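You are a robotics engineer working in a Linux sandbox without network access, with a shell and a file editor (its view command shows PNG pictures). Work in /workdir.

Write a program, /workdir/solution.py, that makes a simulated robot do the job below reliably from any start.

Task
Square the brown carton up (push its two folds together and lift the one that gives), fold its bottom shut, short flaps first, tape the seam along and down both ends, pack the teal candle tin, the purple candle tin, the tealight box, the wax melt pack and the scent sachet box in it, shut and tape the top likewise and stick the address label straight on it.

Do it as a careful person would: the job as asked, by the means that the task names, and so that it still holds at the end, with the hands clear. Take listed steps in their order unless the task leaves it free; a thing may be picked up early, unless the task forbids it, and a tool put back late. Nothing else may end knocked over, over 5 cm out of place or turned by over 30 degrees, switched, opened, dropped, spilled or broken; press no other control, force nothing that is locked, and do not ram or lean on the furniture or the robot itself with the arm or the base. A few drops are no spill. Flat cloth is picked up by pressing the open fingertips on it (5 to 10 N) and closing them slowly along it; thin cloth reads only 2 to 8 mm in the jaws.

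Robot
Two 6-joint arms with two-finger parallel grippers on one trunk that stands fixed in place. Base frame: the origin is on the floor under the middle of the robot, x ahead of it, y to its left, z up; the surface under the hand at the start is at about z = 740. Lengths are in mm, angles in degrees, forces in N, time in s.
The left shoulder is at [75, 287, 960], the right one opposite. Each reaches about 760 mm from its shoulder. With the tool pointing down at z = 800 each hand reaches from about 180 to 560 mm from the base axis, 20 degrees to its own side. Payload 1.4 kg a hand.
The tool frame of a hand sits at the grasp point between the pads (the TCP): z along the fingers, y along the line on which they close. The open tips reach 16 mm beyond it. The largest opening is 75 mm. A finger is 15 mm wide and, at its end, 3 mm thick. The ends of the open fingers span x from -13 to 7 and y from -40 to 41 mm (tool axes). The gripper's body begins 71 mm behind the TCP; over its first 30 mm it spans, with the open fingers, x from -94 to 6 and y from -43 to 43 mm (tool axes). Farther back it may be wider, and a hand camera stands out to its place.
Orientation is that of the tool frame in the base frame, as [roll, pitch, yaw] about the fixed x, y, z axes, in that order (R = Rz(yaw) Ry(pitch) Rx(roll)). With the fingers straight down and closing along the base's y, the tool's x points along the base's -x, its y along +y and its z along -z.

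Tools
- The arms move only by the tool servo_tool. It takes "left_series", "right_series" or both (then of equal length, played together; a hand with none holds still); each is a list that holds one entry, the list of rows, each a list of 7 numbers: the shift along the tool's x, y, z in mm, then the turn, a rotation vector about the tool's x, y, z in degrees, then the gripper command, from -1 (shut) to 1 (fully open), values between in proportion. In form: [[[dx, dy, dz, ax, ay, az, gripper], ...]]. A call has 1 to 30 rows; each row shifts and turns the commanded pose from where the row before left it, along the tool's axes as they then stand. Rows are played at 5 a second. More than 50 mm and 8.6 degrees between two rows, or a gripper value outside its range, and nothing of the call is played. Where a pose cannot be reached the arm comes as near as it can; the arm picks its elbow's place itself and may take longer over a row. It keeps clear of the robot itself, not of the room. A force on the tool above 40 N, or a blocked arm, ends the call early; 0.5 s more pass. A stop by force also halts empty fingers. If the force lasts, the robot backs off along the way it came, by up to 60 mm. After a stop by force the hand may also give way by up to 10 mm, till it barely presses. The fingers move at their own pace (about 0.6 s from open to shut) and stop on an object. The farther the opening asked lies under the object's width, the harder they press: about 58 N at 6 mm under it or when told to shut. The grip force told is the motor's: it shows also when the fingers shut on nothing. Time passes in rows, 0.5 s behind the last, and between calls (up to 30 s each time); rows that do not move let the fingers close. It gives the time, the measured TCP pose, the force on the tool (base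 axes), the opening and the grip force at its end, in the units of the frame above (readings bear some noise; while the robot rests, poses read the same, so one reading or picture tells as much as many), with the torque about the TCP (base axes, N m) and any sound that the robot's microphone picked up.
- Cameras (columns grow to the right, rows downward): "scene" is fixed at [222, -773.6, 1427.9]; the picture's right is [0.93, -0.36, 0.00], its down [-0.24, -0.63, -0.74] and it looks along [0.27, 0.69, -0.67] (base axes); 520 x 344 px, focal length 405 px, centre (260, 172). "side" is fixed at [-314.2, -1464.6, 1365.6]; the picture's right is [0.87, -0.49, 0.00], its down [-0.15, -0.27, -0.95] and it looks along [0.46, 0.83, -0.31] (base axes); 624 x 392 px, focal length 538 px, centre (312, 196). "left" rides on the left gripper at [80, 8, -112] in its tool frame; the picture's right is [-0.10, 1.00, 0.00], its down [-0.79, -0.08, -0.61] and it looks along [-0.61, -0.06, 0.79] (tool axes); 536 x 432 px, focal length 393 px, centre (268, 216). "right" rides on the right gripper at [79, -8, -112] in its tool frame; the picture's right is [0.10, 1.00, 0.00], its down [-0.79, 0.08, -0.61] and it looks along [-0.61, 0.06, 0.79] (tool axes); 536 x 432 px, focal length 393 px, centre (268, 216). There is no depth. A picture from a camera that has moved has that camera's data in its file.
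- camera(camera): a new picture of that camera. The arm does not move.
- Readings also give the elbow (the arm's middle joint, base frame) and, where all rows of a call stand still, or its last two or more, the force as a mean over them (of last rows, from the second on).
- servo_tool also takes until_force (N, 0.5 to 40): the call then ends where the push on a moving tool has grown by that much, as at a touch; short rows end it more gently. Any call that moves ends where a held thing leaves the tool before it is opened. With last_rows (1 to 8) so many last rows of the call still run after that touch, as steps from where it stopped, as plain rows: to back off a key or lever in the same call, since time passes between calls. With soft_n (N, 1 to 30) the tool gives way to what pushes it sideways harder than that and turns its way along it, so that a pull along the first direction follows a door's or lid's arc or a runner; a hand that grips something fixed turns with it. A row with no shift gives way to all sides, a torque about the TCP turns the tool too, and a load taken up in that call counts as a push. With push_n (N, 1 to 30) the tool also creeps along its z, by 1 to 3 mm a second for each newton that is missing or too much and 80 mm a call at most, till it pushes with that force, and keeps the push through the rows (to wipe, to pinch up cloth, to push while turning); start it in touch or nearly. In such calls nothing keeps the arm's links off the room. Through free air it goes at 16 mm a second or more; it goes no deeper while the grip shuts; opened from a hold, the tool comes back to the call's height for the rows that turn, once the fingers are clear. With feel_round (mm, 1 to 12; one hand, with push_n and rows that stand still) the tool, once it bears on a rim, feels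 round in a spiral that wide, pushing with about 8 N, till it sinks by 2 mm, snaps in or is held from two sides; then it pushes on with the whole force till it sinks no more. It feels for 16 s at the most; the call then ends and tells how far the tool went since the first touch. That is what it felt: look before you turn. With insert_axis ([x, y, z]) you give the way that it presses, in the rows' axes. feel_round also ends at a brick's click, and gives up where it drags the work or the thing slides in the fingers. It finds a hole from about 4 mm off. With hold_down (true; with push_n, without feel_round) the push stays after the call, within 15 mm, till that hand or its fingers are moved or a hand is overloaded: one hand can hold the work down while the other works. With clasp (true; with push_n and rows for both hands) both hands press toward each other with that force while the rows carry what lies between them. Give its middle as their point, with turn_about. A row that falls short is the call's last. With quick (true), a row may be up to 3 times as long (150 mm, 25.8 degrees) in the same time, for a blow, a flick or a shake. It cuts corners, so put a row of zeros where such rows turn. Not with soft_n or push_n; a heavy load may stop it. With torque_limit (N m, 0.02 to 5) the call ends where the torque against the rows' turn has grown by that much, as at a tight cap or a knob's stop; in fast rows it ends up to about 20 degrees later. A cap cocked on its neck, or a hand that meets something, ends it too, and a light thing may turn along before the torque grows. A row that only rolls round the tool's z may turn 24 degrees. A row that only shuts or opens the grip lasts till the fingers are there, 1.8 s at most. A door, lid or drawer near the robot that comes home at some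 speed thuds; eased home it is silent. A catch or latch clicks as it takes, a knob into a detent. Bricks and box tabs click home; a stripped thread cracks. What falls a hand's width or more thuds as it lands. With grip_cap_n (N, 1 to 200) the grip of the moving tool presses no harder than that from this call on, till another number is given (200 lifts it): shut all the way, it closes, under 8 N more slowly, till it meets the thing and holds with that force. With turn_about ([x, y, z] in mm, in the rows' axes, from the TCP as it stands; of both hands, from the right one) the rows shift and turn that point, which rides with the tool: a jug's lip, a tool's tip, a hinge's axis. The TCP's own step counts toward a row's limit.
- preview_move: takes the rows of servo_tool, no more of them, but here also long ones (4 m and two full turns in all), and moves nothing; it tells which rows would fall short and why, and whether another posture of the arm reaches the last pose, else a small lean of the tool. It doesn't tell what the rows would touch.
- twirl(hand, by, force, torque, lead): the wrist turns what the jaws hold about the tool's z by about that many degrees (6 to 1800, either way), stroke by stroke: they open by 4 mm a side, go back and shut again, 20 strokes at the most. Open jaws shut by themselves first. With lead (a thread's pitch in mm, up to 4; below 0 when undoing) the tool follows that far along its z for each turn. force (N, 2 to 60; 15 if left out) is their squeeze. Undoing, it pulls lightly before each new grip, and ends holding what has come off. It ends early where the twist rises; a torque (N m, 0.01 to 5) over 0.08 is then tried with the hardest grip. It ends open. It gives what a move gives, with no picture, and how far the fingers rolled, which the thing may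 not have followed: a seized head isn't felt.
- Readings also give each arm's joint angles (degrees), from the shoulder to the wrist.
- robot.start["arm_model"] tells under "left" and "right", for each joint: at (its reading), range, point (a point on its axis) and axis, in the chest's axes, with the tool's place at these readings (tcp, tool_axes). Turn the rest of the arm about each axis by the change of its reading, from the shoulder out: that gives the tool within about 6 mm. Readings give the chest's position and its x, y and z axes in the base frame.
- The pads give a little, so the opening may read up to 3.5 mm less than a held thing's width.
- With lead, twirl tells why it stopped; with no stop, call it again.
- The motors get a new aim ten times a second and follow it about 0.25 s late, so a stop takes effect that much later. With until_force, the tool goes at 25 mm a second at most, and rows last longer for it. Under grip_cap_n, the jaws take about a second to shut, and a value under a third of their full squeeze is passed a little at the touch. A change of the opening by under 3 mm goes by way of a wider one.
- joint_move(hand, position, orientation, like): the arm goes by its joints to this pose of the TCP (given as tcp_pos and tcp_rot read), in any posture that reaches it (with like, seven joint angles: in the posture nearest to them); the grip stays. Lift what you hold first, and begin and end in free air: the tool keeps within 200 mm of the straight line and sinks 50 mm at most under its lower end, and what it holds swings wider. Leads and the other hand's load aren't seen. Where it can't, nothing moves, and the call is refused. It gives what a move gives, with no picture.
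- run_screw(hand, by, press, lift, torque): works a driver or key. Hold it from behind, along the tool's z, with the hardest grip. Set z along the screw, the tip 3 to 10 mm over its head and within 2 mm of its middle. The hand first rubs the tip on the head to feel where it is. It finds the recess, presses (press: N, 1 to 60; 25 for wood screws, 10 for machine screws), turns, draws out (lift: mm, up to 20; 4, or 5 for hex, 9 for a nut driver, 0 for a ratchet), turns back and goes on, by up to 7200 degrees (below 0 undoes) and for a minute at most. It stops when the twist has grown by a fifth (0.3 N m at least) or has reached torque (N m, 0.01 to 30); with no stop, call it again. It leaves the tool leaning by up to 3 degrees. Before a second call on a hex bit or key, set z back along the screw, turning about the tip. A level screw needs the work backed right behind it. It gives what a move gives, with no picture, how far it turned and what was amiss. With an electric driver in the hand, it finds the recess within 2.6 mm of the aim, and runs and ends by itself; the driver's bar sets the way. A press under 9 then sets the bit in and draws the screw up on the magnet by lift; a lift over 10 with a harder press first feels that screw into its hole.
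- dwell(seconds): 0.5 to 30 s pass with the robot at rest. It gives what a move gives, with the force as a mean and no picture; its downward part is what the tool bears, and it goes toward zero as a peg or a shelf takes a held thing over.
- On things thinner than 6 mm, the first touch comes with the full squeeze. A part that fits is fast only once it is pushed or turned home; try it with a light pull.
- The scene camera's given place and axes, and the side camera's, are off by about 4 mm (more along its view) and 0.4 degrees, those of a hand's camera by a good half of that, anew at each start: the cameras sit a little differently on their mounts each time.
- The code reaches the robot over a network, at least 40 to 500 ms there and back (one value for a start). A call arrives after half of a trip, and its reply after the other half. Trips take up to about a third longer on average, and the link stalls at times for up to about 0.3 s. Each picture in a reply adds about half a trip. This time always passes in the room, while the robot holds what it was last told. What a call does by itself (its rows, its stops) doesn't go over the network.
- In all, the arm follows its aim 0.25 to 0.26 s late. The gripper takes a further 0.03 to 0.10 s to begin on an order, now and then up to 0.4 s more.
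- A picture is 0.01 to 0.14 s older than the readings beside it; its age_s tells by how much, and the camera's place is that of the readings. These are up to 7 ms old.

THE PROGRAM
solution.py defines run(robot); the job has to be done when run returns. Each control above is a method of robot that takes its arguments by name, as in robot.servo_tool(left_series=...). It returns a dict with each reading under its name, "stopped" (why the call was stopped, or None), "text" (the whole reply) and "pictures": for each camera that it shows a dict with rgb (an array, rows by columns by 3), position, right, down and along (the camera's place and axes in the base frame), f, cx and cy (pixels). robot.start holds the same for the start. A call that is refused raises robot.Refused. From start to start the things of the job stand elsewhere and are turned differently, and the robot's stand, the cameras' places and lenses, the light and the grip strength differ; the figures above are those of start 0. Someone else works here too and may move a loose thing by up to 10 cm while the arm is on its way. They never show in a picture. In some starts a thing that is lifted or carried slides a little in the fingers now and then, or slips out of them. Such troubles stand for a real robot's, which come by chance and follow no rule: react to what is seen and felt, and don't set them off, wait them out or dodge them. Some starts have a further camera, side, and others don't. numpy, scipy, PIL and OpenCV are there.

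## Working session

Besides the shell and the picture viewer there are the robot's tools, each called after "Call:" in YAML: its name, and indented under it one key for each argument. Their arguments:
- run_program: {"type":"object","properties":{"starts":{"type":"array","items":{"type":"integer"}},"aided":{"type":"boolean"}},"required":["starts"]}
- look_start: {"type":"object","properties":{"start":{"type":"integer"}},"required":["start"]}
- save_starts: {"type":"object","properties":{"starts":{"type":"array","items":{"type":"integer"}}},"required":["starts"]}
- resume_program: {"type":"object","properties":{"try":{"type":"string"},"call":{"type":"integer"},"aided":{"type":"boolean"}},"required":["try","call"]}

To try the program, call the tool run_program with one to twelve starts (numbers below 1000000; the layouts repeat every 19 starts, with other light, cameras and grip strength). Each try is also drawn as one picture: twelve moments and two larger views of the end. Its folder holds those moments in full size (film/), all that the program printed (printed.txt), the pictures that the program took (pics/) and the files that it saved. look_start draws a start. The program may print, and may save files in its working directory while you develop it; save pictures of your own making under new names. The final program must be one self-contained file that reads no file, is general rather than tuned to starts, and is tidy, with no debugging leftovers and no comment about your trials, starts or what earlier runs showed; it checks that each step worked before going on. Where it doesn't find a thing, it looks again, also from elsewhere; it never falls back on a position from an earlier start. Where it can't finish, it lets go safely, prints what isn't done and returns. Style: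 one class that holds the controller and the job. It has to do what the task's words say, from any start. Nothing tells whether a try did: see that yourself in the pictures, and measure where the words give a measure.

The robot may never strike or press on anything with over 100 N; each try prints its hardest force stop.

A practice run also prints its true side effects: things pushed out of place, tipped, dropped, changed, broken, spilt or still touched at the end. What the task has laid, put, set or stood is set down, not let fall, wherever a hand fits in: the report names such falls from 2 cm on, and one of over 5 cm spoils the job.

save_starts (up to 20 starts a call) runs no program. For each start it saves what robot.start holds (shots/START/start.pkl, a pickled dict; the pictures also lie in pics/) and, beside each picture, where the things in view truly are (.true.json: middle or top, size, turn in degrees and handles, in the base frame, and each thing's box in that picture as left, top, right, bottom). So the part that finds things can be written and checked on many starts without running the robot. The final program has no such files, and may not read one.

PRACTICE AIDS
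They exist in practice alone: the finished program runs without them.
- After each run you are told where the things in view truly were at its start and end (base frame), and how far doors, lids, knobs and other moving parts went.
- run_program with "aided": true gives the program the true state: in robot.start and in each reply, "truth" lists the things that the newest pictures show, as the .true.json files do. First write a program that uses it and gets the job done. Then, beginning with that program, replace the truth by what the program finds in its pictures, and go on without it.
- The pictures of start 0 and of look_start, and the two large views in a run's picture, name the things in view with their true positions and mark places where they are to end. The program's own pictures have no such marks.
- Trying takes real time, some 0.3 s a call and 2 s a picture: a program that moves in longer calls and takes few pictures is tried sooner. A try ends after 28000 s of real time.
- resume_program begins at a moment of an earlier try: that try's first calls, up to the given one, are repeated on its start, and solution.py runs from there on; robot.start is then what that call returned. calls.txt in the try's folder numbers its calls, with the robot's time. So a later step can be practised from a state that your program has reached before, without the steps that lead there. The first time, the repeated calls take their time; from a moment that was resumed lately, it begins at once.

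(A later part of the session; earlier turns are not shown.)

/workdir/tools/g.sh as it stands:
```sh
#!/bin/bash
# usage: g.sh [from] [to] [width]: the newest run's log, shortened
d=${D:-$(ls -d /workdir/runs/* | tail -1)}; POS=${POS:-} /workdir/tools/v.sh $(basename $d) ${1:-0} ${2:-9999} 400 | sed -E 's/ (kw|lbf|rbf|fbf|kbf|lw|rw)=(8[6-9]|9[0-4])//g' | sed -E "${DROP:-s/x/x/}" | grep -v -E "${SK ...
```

```bash
cd /workdir; cat src/e_square.py
```

```text
    # Making the carton up

    def free_places(self, name, needs, places, dislike=0):
        """These places, those in front that are near the first and keep some points on the table and clear of things."""
        spots = within(places.T[..., None], *needs)
        room = clearance(spots, 0, self.obstacles('table', name, CARTON, *GOODS))
        overhang = self.front - np.where(needs[2] < 20, spots[..., 0], 999).min(1)
        cost = np.linalg.norm((places - places[0]) * (1, 1, 3), axis=1) + dislike
        return places[(cost + 12 * np.maximum(25 - room, 0) + 4 * np.maximum(overhang, 0)).argsort()]

    def lay_out(self):
        """Chooses the places for the work, for its end and for squaring the carton, and the zone that they take up."""
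        turning = np.hstack([area((-80, 80), (-50, 50), 10), area((-100, 100), (-75, 140), 25),
                             area((-150, 150), (-100, 60), 40)])
        taping = np.hstack([turning, area((-220, -110), (-32, 32), 50), area((110, 200), (-32, 32), 40)])
        out = np.clip(self.front - 310, 0, 50)
        places = grid((400 + out, -160 + out, 0), [(395, 450), (-230, -110), (-1, 1)])
        places[:, 0] -= 0.25 * np.minimum(places[:, 1] + 160, 0)
        places[:, 2] += -56 + 0.06 * (places[:, 0] - 400) + 0.15 * np.minimum(places[:, 1] + 160, 0)
        self.work = self.free_places(CARTON, taping, places)[0]
        self.final = self.free_places(CARTON, taping, grid((435, -200, -64), [(425, 450), (-235, -175), (-67, -62)]))[0]
        gun = area((-170, 165), (-70, 65), 25)
        nearest = max(350, self.front + 60)
        self.ready = self.free_places(GUN, gun, grid((max(400, nearest + 10), -600, 34),
                                                     [(nearest, max(430, nearest + 20)), (-640, -570), (28, 40)]))[0]
        hands = area((-325, 280), (-40, 95), 20)
        self.flat = self.flat_place(hands)
        swept = [within(self.work, *turning), within(self.flat, *hands), within(self.places[GUN], *gun),
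                 within(self.ready, *gun), within(self.work, *area((-30, 150), (140, 260), 0))]
        swept += [within(place, *area((-181, 181), (-125, 125), 0)) for place in self.between(self.flat, (0, 0.5, 1)).T]
        self.zone = cKDTree(np.vstack(swept)[:, :2])

    def flat_place(self, hands):
        """A place at which the hands have room to square the carton, with few of the goods at the points they pass."""
        places = grid((max(self.front + 100, 400), -215, -88), [(285, 435), (-320, -200), (-98, -78)], 7)
        spots = within(places.T[..., None], *hands)
        dislike = 150 * cramped(places.T) + 70 * sum(clearance(spots, 0, self.blocks[name]) < 15 for name in GOODS)
        places = self.free_places(CARTON, area((-181, 181), (-60, 125), 10), places, dislike)
        stances = np.array([(yaw, pitch) * 2 for yaw in (-8, 0, 8) for pitch in (0, 12, 25)]).T[..., None]
        marks = [self.rate(self.opening(place)[0](*stances), self.obstacles('table', CARTON, *GOODS),
                           self.blocks['table'], 0).min(0).max() for place in places]
        return places[np.minimum(marks, 0.7).argmax()]

    def reshape(self, form, skew=0):
        """Takes note of the carton's form."""
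        self.form, self.top, self.skew = form, form[1], skew
        self.shapes[CARTON] = 'brown', [carton(*form, skew)]
        self.note(CARTON, self.places[CARTON])

    def on_carton(self, along, across, height):
        """A point given along the seam, across it and above the carton's upper creases."""
        return within(self.places[CARTON], along, across, self.top + height)

    def inspect(self, *forms):
        """Finds the squared carton and by how much it is off square. Tells which of these forms it has."""
        last = self.places[CARTON]
        self.blocks[CARTON] = [block(within(last, 0, 0, 0), rz(last[2]), (130, 130, 255))]
        for hand in HANDS:
            self.park(hand)
        scene = self.look('scene')
        for hand, stance in (('left', (-20, 35, 0)), ('right', (0, 30, 0)), ('left', (20, 20, 0))):
            views = [scene, self.peek(hand, within(last, 0, 0, 110), 500, stance)]
            self.park(hand)
            finds = []
            for form in forms:
                def shape(numbers):
                    return placed([carton(*form, numbers[3])], numbers)

                guesses = [vec(*last, 0)]
                for skew in (0, 45, -45)[:3 if form == TUBE else 1]:
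                    guesses += [vec(*place[:2], last[2] + wrap(place[2] - last[2], 180), skew) for _, place
                                in consensus([scene], 'brown', [carton(*form, skew)], self.behind)[:1]]
                for guess in guesses:
                    for numbers in (fit(views, 'brown', shape, guess, (50, 30, 10, 4)),
                                    fit(views, 'brown', shape, fit([scene], 'brown', shape, guess), (15, 8, 4))):
                        finds.append((match(views, 'brown', shape(numbers))[0], form, numbers))
            agreed, form, (x, y, yaw, skew) = max(finds, key=lambda find: find[0])
            self.log('inspect', form, vec(x, y, yaw, skew).round(1), np.round([find[0] for find in finds], 2))
            for view in views: cv2.imwrite(f's{view.call:03d}_{view.name}.jpg', __import__('aid').draw(view, [shape((x, y, yaw, skew))]))
            if agreed > 0.55:
                self.places[CARTON] = vec(x, y, yaw)
                self.reshape(form, skew)
                return form
        raise Failed('the carton does not have the form that it should have')

    def stand_up(self, before, after):
        """Takes the lying carton by its upper near flap and stands it at the place of work, that end up."""
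        tilts = vec(0, 0, 0, 10, 20, 32, 44, 56, 68, 80, 90, 90, 90)
        turns = tilts + vec(18, 18, 18, 8, 0, 0, 1, 2, 3, 3, 3, 3, 3)
        lifts = vec(-15, -15, 0, 0, 6, *[14] * 6, 3, 3)
        first, last = np.eye(13)[[0, -1], :, None]
        shares = np.clip((tilts - 20) / 60, 0, 1)

        def frames():
            start, end = (vec(*within(place, 0, across, 0)[:2], place[2])
                          for place, across in ((self.places[CARTON], before[0] / 2), (self.work, -HALF_WIDE)))
            edges = start[:, None] + np.outer(end - start, shares)
            return within(edges, 0, 0, lifts), rz(edges[2]), rz(edges[2]) @ rx(-tilts)

        def make(along, pitch, slant):
            edge, level, tilted = frames()
            flap = level @ rx(90 - turns)
            rot = flap @ tool(0, pitch)
            pinch = edge + tilted @ vec(151 * sin(self.skew), -after[1], 151 * cos(self.skew)) + 52 * flap[..., 2]
            pinch = pinch + (along[..., None] - first * slant[..., None]) * level[..., 0]
            return {'left': (pinch + 44 * first * flap[..., 2] - 75 * last * rot[..., 2], rot)}

        def touched():
            edge, _, tilted = frames()
            return [block(edge + tilted @ vec(0, 15 - before[0] / 2, 76), tilted, (107, before[0] / 2 - 15, 76))]

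        ranges = [(-45, -10, 30), (10, 35, 58), (0, 35, 60)]
        for leeway in (2, 0.7):
            if self.plan(make, ranges, self.obstacles(CARTON), touched(), OPEN)[1] < 0.2 * leeway:
                self.bring(self.work, 15, leeway)
                self.inspect(before)
        path = spelled(make, self.approach(CARTON, make, ranges, lambda: self.obstacles(CARTON), touched, OPEN))['left']
        self.settle('left', path[0])
        self.move('left', *path[1:3], step=15)
        self.set_grip('left', 0, rest=2, grip_cap_n=200)
        self.log('pinched', self.width('left'))
        if self.width('left') > 1:
            self.move('left', *path[3:11], step=20)
            self.settle('left', path[10])
            self.log('up')
            self.move('left', path[11], step=5)
            self.log('down')
            self.note(CARTON, self.work)
        self.set_grip('left', 50)
        self.shift('left', -75 * self.aim['left'][1][:, 2], step=20)

    def true_up(self, skew):
        """Turns the standing carton's right end by its flap till the walls stay square. The left hand backs it."""
        farthest = -64 if skew > 0 else 2
        skews = np.concatenate([[skew], np.linspace(skew, farthest, 7), [farthest / 2, 0, 0]])
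        heights, gaps = vec(102, 42, *[44] * 7, 42, 102), vec(35, 10, 6, 4, 2, 0, -2, -2, 2, 6, 35)
        front = -HALF_WIDE * cos(skews)

        def places():
            yaws = self.places[CARTON][2] + 0.5 * np.minimum(skews, 0) * (skew > 0)
            return *within((*self.on_carton(-30, front[0], 0)[:2], yaws), 30, -front, 0).T[:2], yaws

        def make(aside, pitch, *stance):
            ends = places()[2] + 90 - skews
            pinch = within(places(), HALF_LONG, 0, self.top + heights) + aside[..., None] * rz(ends)[..., 0]
            return {'left': at_tip(within(places(), -30, front - gaps, self.top - 10), tool(*stance)),
                    'right': (pinch, tool(ends, pitch))}

        def touched():
            return [block(within(places(), 0, front, 126), rz(places()[2]), (170, 2, 126))]

        ranges = [(-30, 0, 10), (-10, 35, 50), (-100, -45, 40), (5, 30, 65), (-10, 35, 70)]
        paths = spelled(make, self.approach(CARTON, make, ranges, lambda: self.obstacles(CARTON), touched, 0))
        self.set_grip('right', 56)
        self.play({hand: path[1:2] for hand, path in paths.items()}, step=15)
        self.set_grip('right', 0, rest=2, grip_cap_n=200)
        self.log('pinched', self.width('right'))
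        self.play({hand: path[2:8] for hand, path in paths.items()}, step=15)
        self.log('bent')
        self.wait(2)
        self.play({hand: path[8:10] for hand, path in paths.items()}, step=15)
        self.log('back')
        self.set_grip('right', 56)
        self.play({hand: path[10:] for hand, path in paths.items()}, step=20)

    def feel_level(self, poses):
        """Lowers hands to these poses and on till they touch. Returns how much higher that is."""
        self.play({hand: [shifted(pose, 9 * UP)] for hand, pose in poses.items()}, step=15)
        met = self.feel(dict.fromkeys(poses, -3 * UP), 9, 2)
        return {hand: (met[hand] - tip_of(pose))[2] if met else 0.0 for hand, pose in poses.items()}

    def slide(self, name, make, ranges, width, press):
        """Presses fingertips on a thing and draws it along. The paths begin and end over it.

        Tells whether the fingertips came down on it.
        """
        paths = spelled(make, self.approach(name, make, ranges, lambda: self.obstacles('table', name),
                                            lambda: self.blocks['table'], width))
        levels = self.feel_level({hand: path[1] for hand, path in paths.items()})
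        met = min(levels.values()) > -14
        if met:
            self.follow({hand: [shifted(pose, levels[hand] * UP) for pose in path[2:-1]]
                         for hand, path in paths.items()}, 8, press)
        self.log('dragged', len(paths), met)
        self.play({hand: [shifted(self.pose(hand), height * UP) for height in (3, 15, 60)] for hand in paths}, step=15)
        return met

    def draw_in(self, hand, name):
        """Draws a thing that lies too far out to be taken toward a hand's shoulder, as far as there is room."""
        def top():
            part = placed(self.shapes[name][1], self.places[name])[0]
            return vec(*part.mean(0)[:2], part[:, 2].max()) + beyond * rz(toward)[:, 0]

        def make(yaw, pitch, spin):
            tips = top() + np.outer(vec(0, 0, 0, 0.3, 0.65, 1, 1), way) + np.outer(vec(60, 0, 0, 0, 0, 0, 60), UP)
            return {hand: at_tip(tips, tool(yaw + np.zeros(7), pitch) @ rz(spin))}

        toward, beyond = heading(vec(*self.places[name][:2]) - (60, 300 * SIDE[hand])), 0
        ways = -80 * rz(toward + vec(0, 15, -15, 30, -30, 45, -45, 60, -60))[..., 0]
        passed = (top() * (1, 1, 0) + (TABLE + 15) * UP) + ways[:, None] * vec(0.4, 0.7, 1)[:, None]
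        room = np.minimum(clearance(passed, self.radius(name), self.obstacles('table', name)),
                          passed[:, -1, 0] - self.front - 2 * self.radius(name))
        way = ways[np.minimum(room, 10).argmax()]
        for beyond in (5, 17, -7):
            if self.slide(name, make, [(toward - 30, toward, toward + 30), (10, 35, 80), (-110, 0, 110)], 8, 8):
                self.note(name, self.places[name] + vec(*way[:2], 0))
                break
        if not self.spot(name, [self.look(hand)]):
            self.seek(name)

    def between(self, goal, shares):
        """The x, y and yaw of places on the carton's way to a goal."""
        return self.places[CARTON][:, None] + np.outer(goal - self.places[CARTON], shares)

    def drag(self, goal):
        """Presses fingertips on the flat carton and draws it to a place. Near there, both hands turn it."""
        way = goal - self.places[CARTON]
        shares, heights = vec(0, 0, 0, 0.15, 0.4, 0.7, 1, 1, 1), vec(70, *[9] * 7, 70)
        if abs(way[2]) > 3 and np.linalg.norm(way[:2]) < 70:
            ranges = {'left': [(-160, -120, -90), (-45, 0, 45), (-110, -55, -20), (5, 30, 60)],
                      'right': [(60, 110, 160), (-45, 0, 45), (-50, 0, 90), (-10, 10, 50)]}
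        else:
            ranges = {'right': [(-110, 0, 110), (-70, 0, 70), (-90, 0, 90), (-10, 10, 40)]}

        def make(*numbers):
            places = self.between(goal, shares)
            return {hand: at_tip(within(places, *numbers[4 * k:4 * k + 2], heights),
                                 tool(places[2] - goal[2] + numbers[4 * k + 2], numbers[4 * k + 3]))
                    for k, hand in enumerate(ranges)}

        self.slide(CARTON, make, sum(ranges.values(), []), OPEN if len(ranges) == 1 else 0, 12 / len(ranges))
        self.note(CARTON, goal)

    def shove(self, goal, clasps):
        """Clasps the squared carton at its ends and takes it to a place.

        clasps has eight stations of the fingertips on the way: across the carton and over the table.
        """
        across, heights = np.array(clasps, float)[[0, 0, *range(8), 7, 7]].T + [vec(*[0] * 12), vec(70, *[0] * 10, 60)]
        shares = vec(0, 0, 0, 0.2, 0.4, 0.6, 0.75, 0.9, 1, 1, 1, 1)
        out = HALF_LONG + vec(40, 20, *[3] * 8, 30, 45)

        def make(*stances):
            places = self.between(goal, shares)
            return {hand: at_tip(within(places, -SIDE[hand] * out, across, heights),
                                 rz(places[2] + 90) @ rx(-SIDE[hand] * stances[3 * k])
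                                 @ tool(*stances[3 * k + 1:3 * k + 3])) for k, hand in enumerate(HANDS)}

        def touched():
            places, top = self.between(goal, shares), self.shapes[CARTON][1][0][:, 2].max() + np.ptp(heights[1:-1])
            return [block(within(places, 0, 0, 0), rz(places[2]), (HALF_LONG, 150, top)), *self.blocks['table']]

        paths = spelled(make, self.approach(CARTON, make, [(20, 38, 65), (-45, 0, 45), (-25, 0, 55)] * 2,
                                            lambda: self.obstacles('table', CARTON), touched, 0))
        along = rz(self.between(goal, shares)[2])[..., 0]
        self.play({hand: paths[hand][1:2] for hand in HANDS}, step=15)
        met = self.feel({hand: 5 * SIDE[hand] * along[0] for hand in HANDS}, 8, 3.5)
        if not met:
            self.play({hand: paths[hand][1::-1] for hand in HANDS}, step=15)
            return
        offsets = {hand: (met[hand] - tip_of(paths[hand][2])) @ along[0] for hand in HANDS}
        self.log('met', __import__('dev').f1(offsets.values()))
        spare = (offsets['right'] - offsets['left']) / 2
        aims = {}
        for hand in HANDS:
            shifts = offsets[hand] * (1 - shares) - SIDE[hand] * spare * shares
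            paths[hand] = [shifted(pose, shift * way) for pose, shift, way in zip(paths[hand], shifts, along)]
            aims[hand] = [pushing(hand, pose, SIDE[hand] * 5.0 * way + 0.4 * UP)
                          for pose, way in zip(paths[hand], along)]
        if (self.play({hand: aims[hand][2:7] for hand in HANDS}, step=12, rest=4)
                or self.play({hand: aims[hand][7:10] for hand in HANDS}, step=12)):
            self.play({hand: [shifted(self.pose(hand), -SIDE[hand] * 35 * along[0] + height * UP) for height in (0, 60)]
                       for hand in HANDS}, step=15)
            return
        self.log('shoved', round(self.span() - 2 * HALF_LONG, 1))
        self.play({hand: paths[hand][9:] for hand in HANDS}, step=15)
        self.log('released')
        self.note(CARTON, goal)

    def span(self):
        return np.linalg.norm(self.tip('left') - self.tip('right'))

    def squeeze(self, left, right, force, down=6.0):
        """Pushes the fingertips toward each other from these poses, the left ones also down on the table."""
        line = tip_of(right) - tip_of(left)
        line *= force / np.linalg.norm(line)
        return self.play({'left': [pushing('left', left, line - down * UP)],
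                          'right': [pushing('right', right, -line)]}, step=12)

    def opening(self, place=None, ends=(0, 0)):
        """The maker of the paths that square the carton, and its ranges. ends tells how far its folds are off."""
        rolls = {'left': np.interp(OPENING, (45, 100, 112), (-38, -45, -58)),
                 'right': np.interp(OPENING, (15, 50, 80, 100, 112), (33, 5, 0, -15, -35))}
        rolls['left'][12:] = -30
        rolls['right'][12:] = -35
        beyond = np.interp(OPENING, (15, 50, 80, 100, 105), (0, 7, 7, 14, 20))
        beyond[12:] = 15
        left = np.array([[-204, 70], [-204, 2]] + [[-186, 3]] * 10 + [[-300, 90]] * 7)
        right = np.stack([29 + 150 * cos(OPENING), 7 + 150 * sin(OPENING)], -1)
        right[:2] = (212, 70), (212, 2)

        def make(*stances):
            flat = self.places[CARTON] if place is None else place
            paths = {}
            for k, (hand, tips) in enumerate((('left', left), ('right', right))):
                rot = rz(flat[2] + 90) @ rx(rolls[hand]) @ tool(*stances[2 * k:2 * k + 2])
                tips = within(flat, tips[:, 0] + ends[k], 0, tips[:, 1])
                paths[hand] = at_tip(tips + (hand == 'right') * beyond[:, None] * rot[..., 2], rot)
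            return paths

        return make, [(-12, 0, 12), (-5, 0, 30)] * 2

    def prise(self, stop, fold, hardest, paths):
        """Squeezes the flat carton between these poses, lifts its right fold and leads that up along the paths.

        Tells whether the carton opened, or None if a fingertip slid off its fold.
        """
        along = rz(self.places[CARTON][2])[:, 0]

        def radius():
            return np.linalg.norm(self.tip('right') - self.tip('left') - 2 * HALF_LONG * along)

        self.move('left', pushing('left', stop, -3 * UP))
        self.settle('right', shifted(fold, 7 * along))
        self.move('right', shifted(fold, -2 * along))
        self.squeeze(stop, fold, 4)
        seated = radius()
        lifted = shifted(fold, 25 * UP)
        rows = [(stop, fold, 7), *((stop, lifted, force) for force in (*range(7, hardest + 1, 3), 12)),
                *zip(paths['left'][2:5], paths['right'][2:5], (13, 11.5, 9))]
        for row in rows:
            self.squeeze(*row)
            if radius() < seated - 24:
                return None
        self.log('prised', round(radius() - seated), round(self.span() - seated - 2 * HALF_LONG))
        if self.span() < seated + 2 * HALF_LONG - 17:
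            return True
        self.squeeze(stop, lifted, 6)
        self.squeeze(stop, fold, 3)
        self.play({'left': [shifted(stop, -3 * along)], 'right': [shifted(fold, 7 * along)]}, step=12)
        return False

    def square(self):
        """Pushes the flat carton's folds together, lifts the right one and leads it over till the walls stay square.

        The fingertips meet the folds with their edges, which lets the folds turn. The right fold gives most easily
        when it is met just under its top. Returns whether the carton opened.
        """
        make, ranges = self.opening()
        numbers = self.approach(CARTON, make, ranges, lambda: self.obstacles('table', CARTON),
                                lambda: self.blocks['table'], 0)
        paths = spelled(make, numbers)
        place = self.places[CARTON]
        along = rz(place[2])[:, 0]
        levels = self.feel_level({hand: paths[hand][1] for hand in HANDS})
        self.log('levels', __import__('dev').f1(levels.values()))
        stop, fold = (shifted(paths[hand][1], levels[hand] * UP) for hand in HANDS)
        self.move('left', pushing('left', stop, -3 * UP))
        self.move('right', shifted(fold, 9 * UP), shifted(fold, 3.5 * UP))
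        met = self.feel({'right': -5 * along}, 16, 5)
        opened = None
        if met:
            ends = (self.tip('left') - within(place, -184, 0, 0)) @ along, (met['right'] - within(place, 184, 0, 0)) @ along
            fold = shifted(fold, (met['right'] - tip_of(fold)) @ along * along)
            paths = spelled(self.opening(place, ends)[0], numbers)
            for height, hardest in ((self.seat, 22), (self.seat + 1.3, 25), (self.seat - 1.3, 31)):
                opened = self.prise(stop, shifted(fold, height * UP), hardest, paths)
                self.log('opened', opened, height)
                if opened is not False:
                    break
        if not opened:
            self.seat += bool(met) * (-1 if opened is None else 0.7)
            self.play({hand: [shifted(self.pose(hand), (10 * -SIDE[hand]) * along + height * UP) for height in (5, 70)]
                       for hand in HANDS}, step=15)
            return False
        self.lead_over(paths, along, 5)
        self.places[CARTON] = vec(*within(place, ends[0] - 60, 0, 0)[:2], place[2])
        self.reshape(TUBE)
        return True

    def lead_over(self, paths, along, first):
        """Leads the right fold on from a station of the paths, and well over, since the walls spring back."""
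        for k in range(first, 10):
            self.squeeze(paths['left'][k], paths['right'][k], np.interp(OPENING[k], (45, 70), (9, 5)), 3)
        for k in (10, 11):
            self.play({'left': [paths['left'][k]], 'right': [pushing('right', paths['right'][k], -2 * along - 2.5 * UP)]},
                      step=12)
        pos, rot = paths['left'][11]
        self.play({'left': [(pos - 52 * along + 15 * UP, rot), paths['left'][12]],
                   'right': [pushing('right', paths['right'][k], -along - 4 * UP) for k in (11, 12)]}, step=20)
        self.move('right', *[pushing('right', pose, -3 * UP) for pose in paths['right'][13:16]], step=10)
        self.log('over')
        self.wait(2)
        self.move('right', *paths['right'][16:], step=12)
        self.shift('right', 40 * UP + 30 * along)
        self.log('squared')

    def reopen(self):
        """Leads a carton over once more whose walls have sunk back half way."""
        along = rz(self.places[CARTON][2])[:, 0]
        first = np.clip(np.searchsorted(OPENING[:10], 85 - self.skew), 3, 8)
        make, ranges = self.opening(vec(*self.on_carton(79, 0, 0)[:2], self.places[CARTON][2]))
        numbers, mark = self.plan(make, ranges, self.obstacles('table', CARTON), self.blocks['table'], 0)
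        if mark < -0.6:
            raise Failed('there is no room for the hands at the carton')
        paths = spelled(make, numbers)
        beside = shifted(paths['right'][first], 35 * along - 8 * UP)
        self.gather({'left': paths['left'][0], 'right': shifted(beside, 70 * UP)})
        level = self.feel_level({'left': paths['left'][1]})['left']
        paths['left'] = [shifted(pose, level * UP) for pose in paths['left']]
        self.move('right', beside, step=15)
        self.lead_over(paths, along, first)
        self.reshape(TUBE)
```

```bash
cd /workdir; cat src/h_job.py; cat tools/f.sh tools/e.sh; for s in 25 30 31; do echo == $s; grep -n -E "inspect|trouble|EXC|Failed|Traceback|Error" runs/106_start$s/log.txt | cut -c1-260 | head -14; done
```

```text
    # The job

    def locate(self):
        """Takes the hands out of the way and finds the carton."""
        for hand in HANDS:
            self.park(hand)
        if not self.spot(CARTON, [self.look('scene')]):
            self.seek(CARTON)

    def bring(self, goal, height=0, leeway=1):
        """Takes the carton to a place, unless it is about there. A squared one is clasped at this height."""
        for tries in range(5):
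            self.locate()
            if (np.abs(self.places[CARTON] - goal) < vec(12, 15, 3) * (leeway + tries / 2)).all():
                return
            if height:
                self.shove(goal, [(0, height + rise) for rise in (1.5, *[5.5] * 6, 2.5)])
            else:
                self.drag(goal)
        raise Failed('the carton could not be brought to its place')

    def prepare(self):
        self.survey()
        self.lay_out()
        self.log('layout', self.front, self.flat, self.work, self.final, self.places[CARTON], self.places[LABEL], self.places[GUN])

    def square_up(self):
        self.clear_zone()
        for _ in range(5):
            self.bring(self.flat)
            if self.square():
                scene = self.look('scene')
                if not self.spot(CARTON, [scene], 0.8):
                    self.shapes[CARTON] = SHAPES[CARTON]
                    if self.spot(CARTON, [scene], 0.8):
                        continue
                    self.inspect(TUBE)
                return
        raise Failed('the carton does not open')

    def upend(self):
        """Stands the carton on its top flaps and sees to it that its walls are square."""
        for _ in range(7):
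            if self.form == TUBE and self.skew > 18:
                self.reopen()
            elif self.form == TUBE:
                self.stand_up(TUBE, UPENDED)
            elif abs(self.skew) > 8:
                self.true_up(self.skew)
            elif (np.abs(self.places[CARTON] - self.work) > (45, 55, 12)).any():
                self.bring(self.work, 0.55 * self.top, 2)
            else:
                return
            self.inspect(UPENDED, TUBE)
        raise Failed('the carton could not be stood up square')

    def seal(self, place):
        for _ in range(5):
            self.bring_gun(self.ready)
            self.bring(place, 0.55 * self.top)
            try:
                self.tape()
            except (Slipped, Failed):
                self.log('trouble', __import__('traceback').format_exc(limit=-2))
                self.regain_gun()
                continue
            if self.taped():
                return
        raise Failed('the tape does not cover the seam')

    def right_way_up(self):
        """Tips the carton on its side and stands it on its taped bottom. It may swing on to that by itself."""
        for _ in range(6):
            if self.form == LYING:
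                self.stand_up(LYING, UPRIGHT)
            else:
                self.bring(self.work, 0.55 * self.top)
                self.shove(self.work, TIPPING)
            if self.inspect(LYING, SEALED) == SEALED and self.contrasts()[0].mean() < 0.12:
                self.reshape(UPRIGHT)
                self.bring(self.work, 0.55 * self.top, 3)
                return
        raise Failed('the carton could not be stood on its bottom')

    def tidy_up(self):
        if self.gun_home is not None:
            self.bring_gun(self.gun_home)
        for hand in HANDS:
            self.park(hand)

    def back_off(self):
        """Puts what the hands hold back where it lay, and takes them out of the way."""
        if self.weight['right'] is not None:
            self.regain_gun()
        self.holding.clear()
        for hand in HANDS:
            if self.held[hand] is not None:
                name, pose = self.taken
                if self.width(hand) > 5:
                    self.settle_over(hand, pose, 50)
                    self.put(hand, name, pose)
                    self.note(name, self.places[name])
                self.lose(hand, name)
            self.free(hand)
        for hand in HANDS:
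            self.park(hand)

    def attempt(self, step, *arguments):
        """Does a step. Returns what went wrong, or None."""
        try:
            step(*arguments)
        except Exception as trouble:
            self.log('trouble', __import__('traceback').format_exc(limit=-4))
            return str(trouble) or type(trouble).__name__
        return None

    def work_through(self, first=0):
        """Does the steps in their order, each with up to three attempts."""
        steps = [('find the things', self.prepare),
                 ('square the carton', self.square_up),
                 ('upend it', self.upend),
                 ("fold the bottom's short flaps and far flap", self.shut_bottom),
                 ("fold the bottom's near flap", self.fold_long, (0, 90), (-6, 55), 50),
                 ('tape the bottom', lambda: self.seal(self.work)),
                 ('stand the carton upright', self.right_way_up),
                 *((f'pack the {name}', self.pack, name) for name in GOODS),
                 ("fold the top's short flaps and near flap", self.shut_top),
                 ("fold the top's far flap", self.fold_long, (90, 0), (55, -6), 50),
                 ('tape the top', lambda: self.seal(self.final)),
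                 ('lay the label on', self.stick_label),
                 ('press it down straight', self.smooth_label),
                 ('put the tape gun back', self.tidy_up)]
        for k, (_, *step) in enumerate(steps):
            if k < first: continue
            for _ in range(3):
                trouble = self.attempt(*step)
                if not trouble:
                    break
                self.attempt(self.back_off)
            else:
                self.attempt(self.tidy_up)
                print(f'Gave up: {trouble}. Not done:', '; '.join(what for what, *_ in steps[k:]))
                return
            self.save(__import__('aid').STEPS[k])
        print('The job is done.')
#!/bin/bash
# usage: f.sh run_startS from to [width]: log lines without tracebacks, plans and quiet spots
D=/workdir/runs/$1 /workdir/tools/g.sh ${2:-0} ${3:-9999} ${4:-160} | grep -v -E '^ *(File|raise|self|step|~|\^|lambda|return|path|numbers|form|skew|try:|p=|\(|for |if )' | grep -v -E 'plan [a-z_]+ (1.00|0.[6-9])|spot .*moved \(-?[0-5] -?[0-5] -?[0-2]\) (0.[89]|1.0)' | sed 's/ kw=178//'
#!/bin/bash
# usage: e.sh run_startS from to [width]: events only
/workdir/tools/f.sh $1 $2 $3 400 | grep -v -E 'Traceback|During|^ *[a-z(]+[a-z_]*[=.(]|^ C\(|^[0-9]+ roll |^ *try:|^ *lambda| (down|peak|released|roller|met|let go|landed) ' | grep -v -E 'spot [a-z ]+ \(.*moved \(-?[0-9] -?[0-9] -?[0-3]\) (0.[7-9]|1)' | sed -E 's/ (kw|lbf|rbf|lw|rw)=(8[4-9]|9[0-9]|178)//g; s/ [fk]bf=90//g; s/the force on the tool passed its limit at/force/; s/\(the readings are.*//; s/ wall ser.*//' | cut -c1-${4:-130}
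== 25
20:130 inspect (253, 153, 90) [ 380.7 -111.6  -90.    52.4] [0.2 0.3 0.9 0.4] C(381 -100 742)y-90t0
25:157 inspect (253, 153, 90) [ 381.2 -134.6  -89.8   53.8] [0.2 0.1 0.  0.3 0.9 0.4] C(381 -122 742)y-90t0 rw=34
29:184 inspect (253, 153, 90) [ 381.3 -159.4  -90.4   53.9] [0.2 0.  0.2 0.3 0.8 0.4] C(381 -145 742)y-90t0 kw=147 rw=33
35:211 inspect (253, 153, 90) [ 382.1 -186.   -91.3   53.4] [0.2 0.  0.2 0.3 0.8 0.3] C(382 -170 742)y-91t0 kw=147 rw=33
41:237 inspect (253, 153, 90) [ 382.3 -214.6  -92.1   53. ] [0.2 0.  0.1 0.2 0.8 0.4] C(382 -197 742)y-92t0 kw=147 rw=33
45:Traceback (most recent call last):
56:    raise Failed('there is no room for the hands at the carton')
57:packer.Failed: there is no room for the hands at the carton
== 30
20:127 inspect (253, 153, 90) [ 381.8 -132.   -96.5   49.7] [0.4 0.8 0.8 0.8 0.3 0.5] C(377 -126 742)y-97t0 rw=36
25:154 inspect (253, 153, 90) [ 378.3 -159.1  -95.6   50.9] [0.3 0.2 0.3 0.6 0.8 0.8 0.3 0.5] C(374 -151 742)y-96t0 kw=146 rw=34
29:182 inspect (253, 153, 90) [ 376.8 -181.2  -95.1   50.9] [0.3 0.2 0.5 0.5 0.7 0.7 0.2 0.5] C(371 -173 742)y-96t0 kw=146 rw=34
33:209 inspect (253, 153, 90) [ 373.8 -205.9  -95.5   51.3] [0.3 0.2 0.3 0.5 0.7 0.7 0.2 0.5] C(369 -196 742)y-96t0 kw=147
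39:236 inspect (253, 153, 90) [ 371.3 -229.5  -95.8   51.1] [0.2 0.2 0.3 0.5 0.7 0.7 0.2 0.5] C(367 -219 742)y-96t0 kw=147
43:Traceback (most recent call last):
54:    raise Failed('there is no room for the hands at the carton')
55:packer.Failed: there is no room for the hands at the carton
== 31
18:109 inspect (253, 153, 90) [ 391.4 -170.6  -93.2   52.5] [0.3 0.3 0.8 0.8 0.1 0.3] C(394 -167 742)y-93t0 kw=145 rw=35
23:136 inspect (253, 153, 90) [ 390.  -192.2  -93.3   52.9] [0.1 0.1 0.5 0.5 0.8 0.8 0.1 0.2] C(392 -188 742)y-94t0 kw=146 rw=34
27:162 inspect (253, 153, 90) [ 388.2 -215.8  -93.6  -13.5] [0.1 0.1 0.4 0.4 0.  0. ] C(390 -210 742)y-94t0 kw=146 rw=34
28:165 inspect (253, 153, 90) [ 384.8 -231.9  -93.3  -18.5] [0.  0.  0.1 0.2 0.  0.1] C(390 -210 742)y-94t0 kw=146 rw=34
29:168 inspect (253, 153, 90) [ 390.1 -214.2  -92.7   11.1] [0.  0.  0.4 0.3 0.  0. ] C(390 -210 742)y-94t0 kw=146 rw=34
30:Traceback (most recent call last):
38:    self.inspect(UPENDED, TUBE)
40:  File "/workdir/packer.py", line 1512, in inspect
41:    raise Failed('the carton does not have the form that it should have')
42:packer.Failed: the carton does not have the form that it should have
```

```bash
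cd /workdir; sed -n 1,40p runs/106_start25/log.txt | cut -c1-220; ls runs/106_start25 | head -40; cat aid.py | head -120
```

```text
33 edge 498.8402843245954 0.07 0.001 C(358 -112 742)y-81t0
33 layout 248.0 [ 385. -200.  -88.] [ 400. -160.  -56.] [ 435. -200.  -64.] [ 367.2 -191.8  -80.9] [570.9  24.9  18.4] [ 474.7 -514.5   -6.1] C(358 -112 742)y-81t0
33 start C(358 -112 742)y-81t0
35 spot tealight box (413 117 -86) moved (-1 -1 -1) 1.00 1.00 err (-5 -3 -0)
41 took tealight box 41.6 L(413 116 753)(-0 0 1) C(358 -112 742)y-81t0 kw=178
50 put tealight box [ 0.6 -0.3 -5.6] L(428 190 752)(-1 1 6) C(358 -112 742)y-81t0
54 spot tealight box (429 191 -16) moved (0 1 0) 1.00 0.80 err (-6 0 1)
56 spot carton (366 -187 -80) moved (-2 5 1) 0.90 0.52 err (-3 3 1)
56 plan drag 1.00 [-120.    0.  -55.   30.  110.    0.    0.   10.] 0.3s
59 spot carton (364 -187 -81) moved (-1 -1 -0) 0.92 0.88 err (-4 3 0)
74 dragged 2 True L(377 -78 757)(-7 5 15) R(387 -310 751)(-0 -0 7) C(382 -122 742)y-88t0 kw=178
78 spot carton (382 -198 -87) moved (-3 2 1) 0.91 0.57 err (-1 3 1)
78 plan opening 1.00 [ 0.  1.  2. 20.] 0.9s
81 spot carton (380 -194 -88) moved (-2 4 -1) 0.90 0.33 err (-3 7 0)
86 levels (1.8 1.0) L(370 8 743)(-2 4 6) R(389 -406 742)(-1 -1 7) C(382 -123 742)y-88t0 kw=178
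116 prised -2 -31 L(371 8 744)(-0 7 2) R(391 -302 848)(0 -10 5) C(383 -93 742)y-87t0 kw=135 lw=45 rw=45
116 opened True 5.3 L(371 8 744)(-0 7 2) R(391 -302 848)(0 -10 5) C(383 -93 742)y-87t0 kw=135 lw=45 rw=45
124 spot carton FAILED
124 spot carton FAILED
130 inspect (253, 153, 90) [ 380.7 -111.6  -90.    52.4] [0.2 0.3 0.9 0.4] C(381 -100 742)y-90t0
##### square call 130 t 208.1 wall ser:107/659/143s cam:23/0/18s cpu 12s
130 plan opening 1.00 [ 1. -0.  2. 16.] 0.9s
148 over L(382 109 831)(0 0 -2) R(386 -103 818)(-2 -3 0) C(381 -122 742)y-90t0 kw=146 lw=34
151 squared L(382 109 831)(0 -0 -1) R(386 -284 920)(1 1 -1) C(381 -122 742)y-90t0 kw=146 lw=34 rw=34
157 inspect (253, 153, 90) [ 381.2 -134.6  -89.8   53.8] [0.2 0.1 0.  0.3 0.9 0.4] C(381 -122 742)y-90t0 rw=34
157 plan opening 0.84 [ -0.   1. -12.  18.] 2.5s
175 over L(379 85 832)(1 -1 -1) R(388 -126 819)(-2 -3 0) C(381 -145 742)y-90t0 kw=147 lw=33
178 squared L(379 85 832)(0 -1 -1) R(387 -308 924)(2 1 -0) C(381 -145 742)y-90t0 kw=147 lw=33 rw=33
184 inspect (253, 153, 90) [ 381.3 -159.4  -90.4   53.9] [0.2 0.  0.2 0.3 0.8 0.4] C(381 -145 742)y-90t0 kw=147 rw=33
184 plan opening 0.33 [ 0.  1. 11.  3.] 2.4s
    why left slack 40@11 q[ 28.  55. 107. -20.  42.  46.]; solid 18 teal candle tin ball -10 moment 11; touched 13 table ball -42 moment 11; gap 46@15
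    why right slack 12@14 q[ 34.  47.  75.  76. 120.  27.]; solid 5 tape gun ball -35 moment 1; touched 29 table ball -41 moment 1; gap 46@15
202 over L(383 62 831)(0 1 0) R(387 -151 814)(-2 -1 0) C(382 -170 742)y-91t0 kw=147 lw=33
205 squared L(384 61 831)(0 0 -2) R(382 -329 916)(0 -1 -1) C(382 -170 742)y-91t0 kw=147 lw=33 rw=33
211 inspect (253, 153, 90) [ 382.1 -186.   -91.3   53.4] [0.2 0.  0.2 0.3 0.8 0.3] C(382 -170 742)y-91t0 kw=147 rw=33
211 plan opening -0.38 [0. 0. 4. 3.] 2.9s
    why left slack 41@11 q[ 31.  57. 101. -18.  43.  48.]; solid 23 teal candle tin ball -10 moment 11; touched 13 table ball -42 moment 11; gap 52@15
    why right slack 12@0 q[-39.  53.  71.  76.  62. -45.]; solid -6 tape gun ball -41 moment 1; touched 29 table ball -41 moment 1; gap 52@15
228 over L(386 33 832)(0 0 -1) R(385 -177 817)(-3 -2 0) C(382 -197 742)y-92t0 kw=147 lw=33
231 squared L(386 33 832)(0 -1 -2) R(379 -357 920)(-1 1 -1) C(382 -197 742)y-92t0 kw=147 lw=33 rw=33
calls.txt
carry@33.state
drag@56.state
film
film.png
log.txt
pics
printed.txt
s127_scene.jpg
s129_left.jpg
s154_scene.jpg
s156_left.jpg
s181_scene.jpg
s183_left.jpg
s208_scene.jpg
s210_left.jpg
s234_scene.jpg
s236_left.jpg
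solution.py
square.state
square@78.state
v035_left.jpg
v054_left.jpg
v056_scene.jpg
v059_scene.jpg
v078_scene.jpg
v081_scene.jpg
v124_scene.jpg
"development wrapper: truth, logging, saved state"
import sys,os,builtins,pickle,traceback,time
sys.path.insert(0,'/workdir')
from packer import *
import packer,dev
from dev import f0,f1,ypr
np.set_printoptions(precision=1,suppress=True,linewidth=170)
print=dev.print
def draw(v,sets,colour=(0,255,0)):
    im=v.rgb[:,:,::-1].copy(); im[v.clear==0]//=2
    for parts in sets:
        for part in parts:
            if ((part-v.camera[0])@v.camera[1])[:,2].min()>10: cv2.polylines(im,[cv2.convexHull(np.int32(np.round(project(v,part)*16)))],True,colour,1,cv2.LINE_AA,4)
    return im[::-1,::-1].copy() if v.name in HANDS else im
def near(r):
    H=[]
    for h in HANDS:
        pose=(vec(*r[h+'_tcp_pos']),Rotation.from_euler('xyz',r[h+'_tcp_rot'],degrees=True).as_matrix()); H.append(hull(h,inverse(h,pose),r[h+'_grip_width']))
    (a,ra),(b,rb)=H; D=np.linalg.norm(a[:,None]-b,axis=-1)-ra[:,None]-rb; i,j=np.unravel_index(D.argmin(),D.shape)
    open('/workdir/view/meets.txt','a').write(repr([r[h+k] for h in HANDS for k in('_tcp_pos','_tcp_rot','_grip_width')])+'\n')
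    return f'gap {D.min():.0f} balls {i-len(a)},{j-len(b)}'
WALL_T={}; CPU0=[0]; CAP=[2250]
class Capped(BaseException): pass
class Aid(Packer):
    def __init__(s,robot):
        s.T={}; s.calls=0; s.views=[]; s.seen=[]
        class R:
            start=robot.start; Refused=robot.Refused
            def __getattr__(_,k):
                def f(**kw):
                    t=time.time(); r=getattr(robot,k)(**kw); s.calls+=1; s.keep(r); kk=k[:3]+('F' if 'until_force' in kw else ''); w=WALL_T.setdefault(kk,[0,0,0]); w[0]+=1; w[1]+=time.time()-t; w[2]+=max([len(v[0]) for n,v in kw.items() if 'series' in n]+[5*kw.get('seconds',0)])
                    if r.get('time_s',0)>CAP[0]: print('CAPPED'); raise Capped
                    if k=='camera': s.pic=r['pictures'][kw['camera']]
                    if r.get('stopped'): print('  STOP',s.calls,r['stopped'])
                    for kk,v in r.items():
                        if 'out of reach' in kk: print('  !!',s.calls,kk[:5],v[:90],near(r) if 'other arm' in v else '')
                        if 'heard' in kk and 'rip' not in v: print('  sound',s.calls,v)
                    return r
                return f
        super().__init__(R()); s.keep(robot.start)
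    def keep(s,r):
        if r.get('truth'):
            s.seen=r['truth']
            for t in r['truth']:
                n=t['name']
                if n=='candle tin':
                    d=[(np.linalg.norm(np.subtract(s.T[k]['centre'],t['centre']))+abs(wrap(s.T[k]['yaw']-t['yaw']))*.2 if k in s.T else 45,k) for k in('tin0','tin1')]; n=min(d)[1]
                s.T[n]=t
    def cam(s,c):
        try: return s.robot.camera(camera=c)
        except s.robot.Refused: pass
    def look(s,c):
        v=super().look(c); v.rgb=s.pic['rgb']; v.call=s.calls; return v
    def dump(s,tag):
        "pickles the views taken since the last dump"
        for v in s.views: v.patches={}
        pickle.dump((s.views,s.fields()),open(f'{tag}.views','wb')); s.views=[]
    def fields(s): return {k:v for k,v in s.__dict__.items() if k not in('robot','views','pic')}
    def save(s,tag):
        pickle.dump(s.fields(),open(f'{tag}.state','wb')); print('#####',tag,'call',s.calls,'t',s.state['time_s'],'wall',*[f'{k}:{v[0]}/{v[2]:.0f}/{v[1]:.0f}s' for k,v in WALL_T.items()],f'cpu {time.process_time()-CPU0[0]:.0f}s'); WALL_T.clear(); CPU0[0]=time.process_time()
    def load(s,path): s.__dict__.update(pickle.load(open('/workdir/runs/'+path+'.state','rb')))
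    def tr(s):
        o=[]
        W={t['name'].split()[2]:t for t in s.seen if t['name'].endswith(' wall')}
        if VERB[0] and W and not any(t['name']=='brown carton' for t in s.seen):
            n,t=list(W.items())[0]; o.append(f"{n}{f0(t['centre'])}a{np.degrees(np.arcsin(abs(t['axis'][2]))):.0f}")
        for t in s.seen:
            n=t['name']
            if n=='brown carton': o.append(f"C{f0(t['centre'])}y{t['yaw']:.0f}t{t['tilt']}")
            elif GOODSLOG[0] and n in('candle tin',TEALIGHTS,WAX,SACHET) and CARTON in s.places and np.linalg.norm(t['centre'][:2]-s.places[CARTON][:2])<130:
                C=s.T.get('brown carton inside'); pl=vec(*C['top'][:2],C['yaw']) if C else s.places[CARTON]
                o.append(n[0]+f0((vec(*t['centre'])-within(pl,0,0,0))@rz(pl[2]))+f"y{wrap(t['yaw']-pl[2],180):.0f}t{t.get('tilt')}")
            elif n=='address label' and 800<t['centre'][2]<819 and np.abs(s.__dict__.setdefault('lab0',t['centre'])-vec(*t['centre'])).max()>3: o.append(f"FEEDER{f0(vec(*t['centre'])-s.lab0)}")
            elif n=='address label' and LABELLOG[0] and t['centre'][2]>820: o.append(f"A{f0(t['centre'])}y{t['yaw']:.0f}t{t.get('tilt')}")
            elif n=='red tape gun' and t['centre'][2]>775: o.append(f"G{f0(t['centre'])}t{t['tilt']}")
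            elif 'moves' in t and 'carton' in n and abs(t['now'])>3: o.append(''.join(w[0] for w in n.replace('back','k').split()[2:])+f"={t['now']:.0f}")
        return ' '.join(sorted(o))
    def log(s,tag,*a):
        print(s.calls,tag,*a,*[h[0].upper()+f0(s.tip(h))+f0(s.force(h)) for h in HANDS if abs(s.tip(h)[1])<540 or s.tip(h)[0]>130],s.tr())
def main(f):
    def run(robot):
        try: f(robot)
        except Exception: print(traceback.format_exc(limit=-5)); builtins.print('EXC')
        except Capped: builtins.print('CAPPED')
    return run
def why(p,hand,path,solid,touched=(),width=None,other=None):
    q=inverse(hand,(np.array([x[0] for x in path]),np.array([x[1] for x in path]))); c,r=p.hull(hand,q,width)
    o=[f'{hand} slack {slack(q).min():.0f}@{slack(q).argmin()} q{q[slack(q).argmin()].round()}']
    names={id(b):n for n,B in p.blocks.items() for b in B}
    for nm,B,k0 in (('solid',solid,0),('touched',touched,len(r)-BEHIND)):
        if not len(B) or np.isnan(q).any(): continue
        D=np.array([[clearance(c[:,k:k+1],r[k:k+1],[b]) for k in range(k0,len(r))] for b in B]); i=np.unravel_index(D.argmin(),D.shape)
        o.append(f'{nm} {D.min():.0f} {names.get(id(B[i[0]]),i[0])} ball {i[1]+k0-len(r)} moment {i[2]}')
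    q2=p.joints(OTHER[hand])[None] if other is None else inverse(OTHER[hand],(np.array([x[0] for x in other]),np.array([x[1] for x in other])))
    g=spacing((c,r),p.hull(OTHER[hand],q2,None if other is None else width)); o.append(f'gap {g.min():.0f}@{g.argmin()}')
    return '; '.join(o)
def _plan(s,make,ranges,solid,touched=(),width=None,*a,**k):
    t=time.process_time(); x,mark=Packer.plan(s,make,ranges,solid,touched,width,*a,**k); who=make.__qualname__.split('.')[1]
    if who=='opening' and not hasattr(s,'zone'): return x,mark
    if who not in('peek','carrying') or mark<0.6: print(s.calls,'plan',who,f'{mark:.2f}',x.round(),f'{time.process_time()-t:.1f}s')
    if mark<0.4:
        paths=spelled(make,x)
        for h in paths: print('    why',why(s,h,paths[h],solid,touched,width,paths.get(OTHER[h])))
    return x,mark
Aid.plan=_plan
def _spot(s,name,views,*a):
    b=s.places.get(name); ok=Packer.spot(s,name,views,*a); c,parts=s.shapes[name]
    if ok:
        pl=s.places[name]; a,sh=match(views,c,placed(parts,pl))
        print(s.calls,'spot',name,f0(pl),'moved',None if b is None else f0(pl-b),f'{a:.2f} {sh:.2f}','err',s.err(name))
    else: print(s.calls,'spot',name,'FAILED')
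    for v in views:
        if hasattr(v,'rgb'): cv2.imwrite(f'v{v.call:03d}_{v.name}.jpg',draw(v,[placed(parts,s.places[name])] if name in s.places else []))
    return ok
Aid.spot=_spot
def _err(s,name):
    pl=s.places[name]
    if 'tin' in name: T=[t for k,t in s.T.items() if k.startswith('tin')]; t=min(T,key=lambda t:np.linalg.norm(t['centre'][:2]-pl[:2])) if T else None
    else: t=s.T.get({CARTON:'brown carton',GUN:'red tape gun',LABEL:'address label'}.get(name,name))
    if t is None: return None
```

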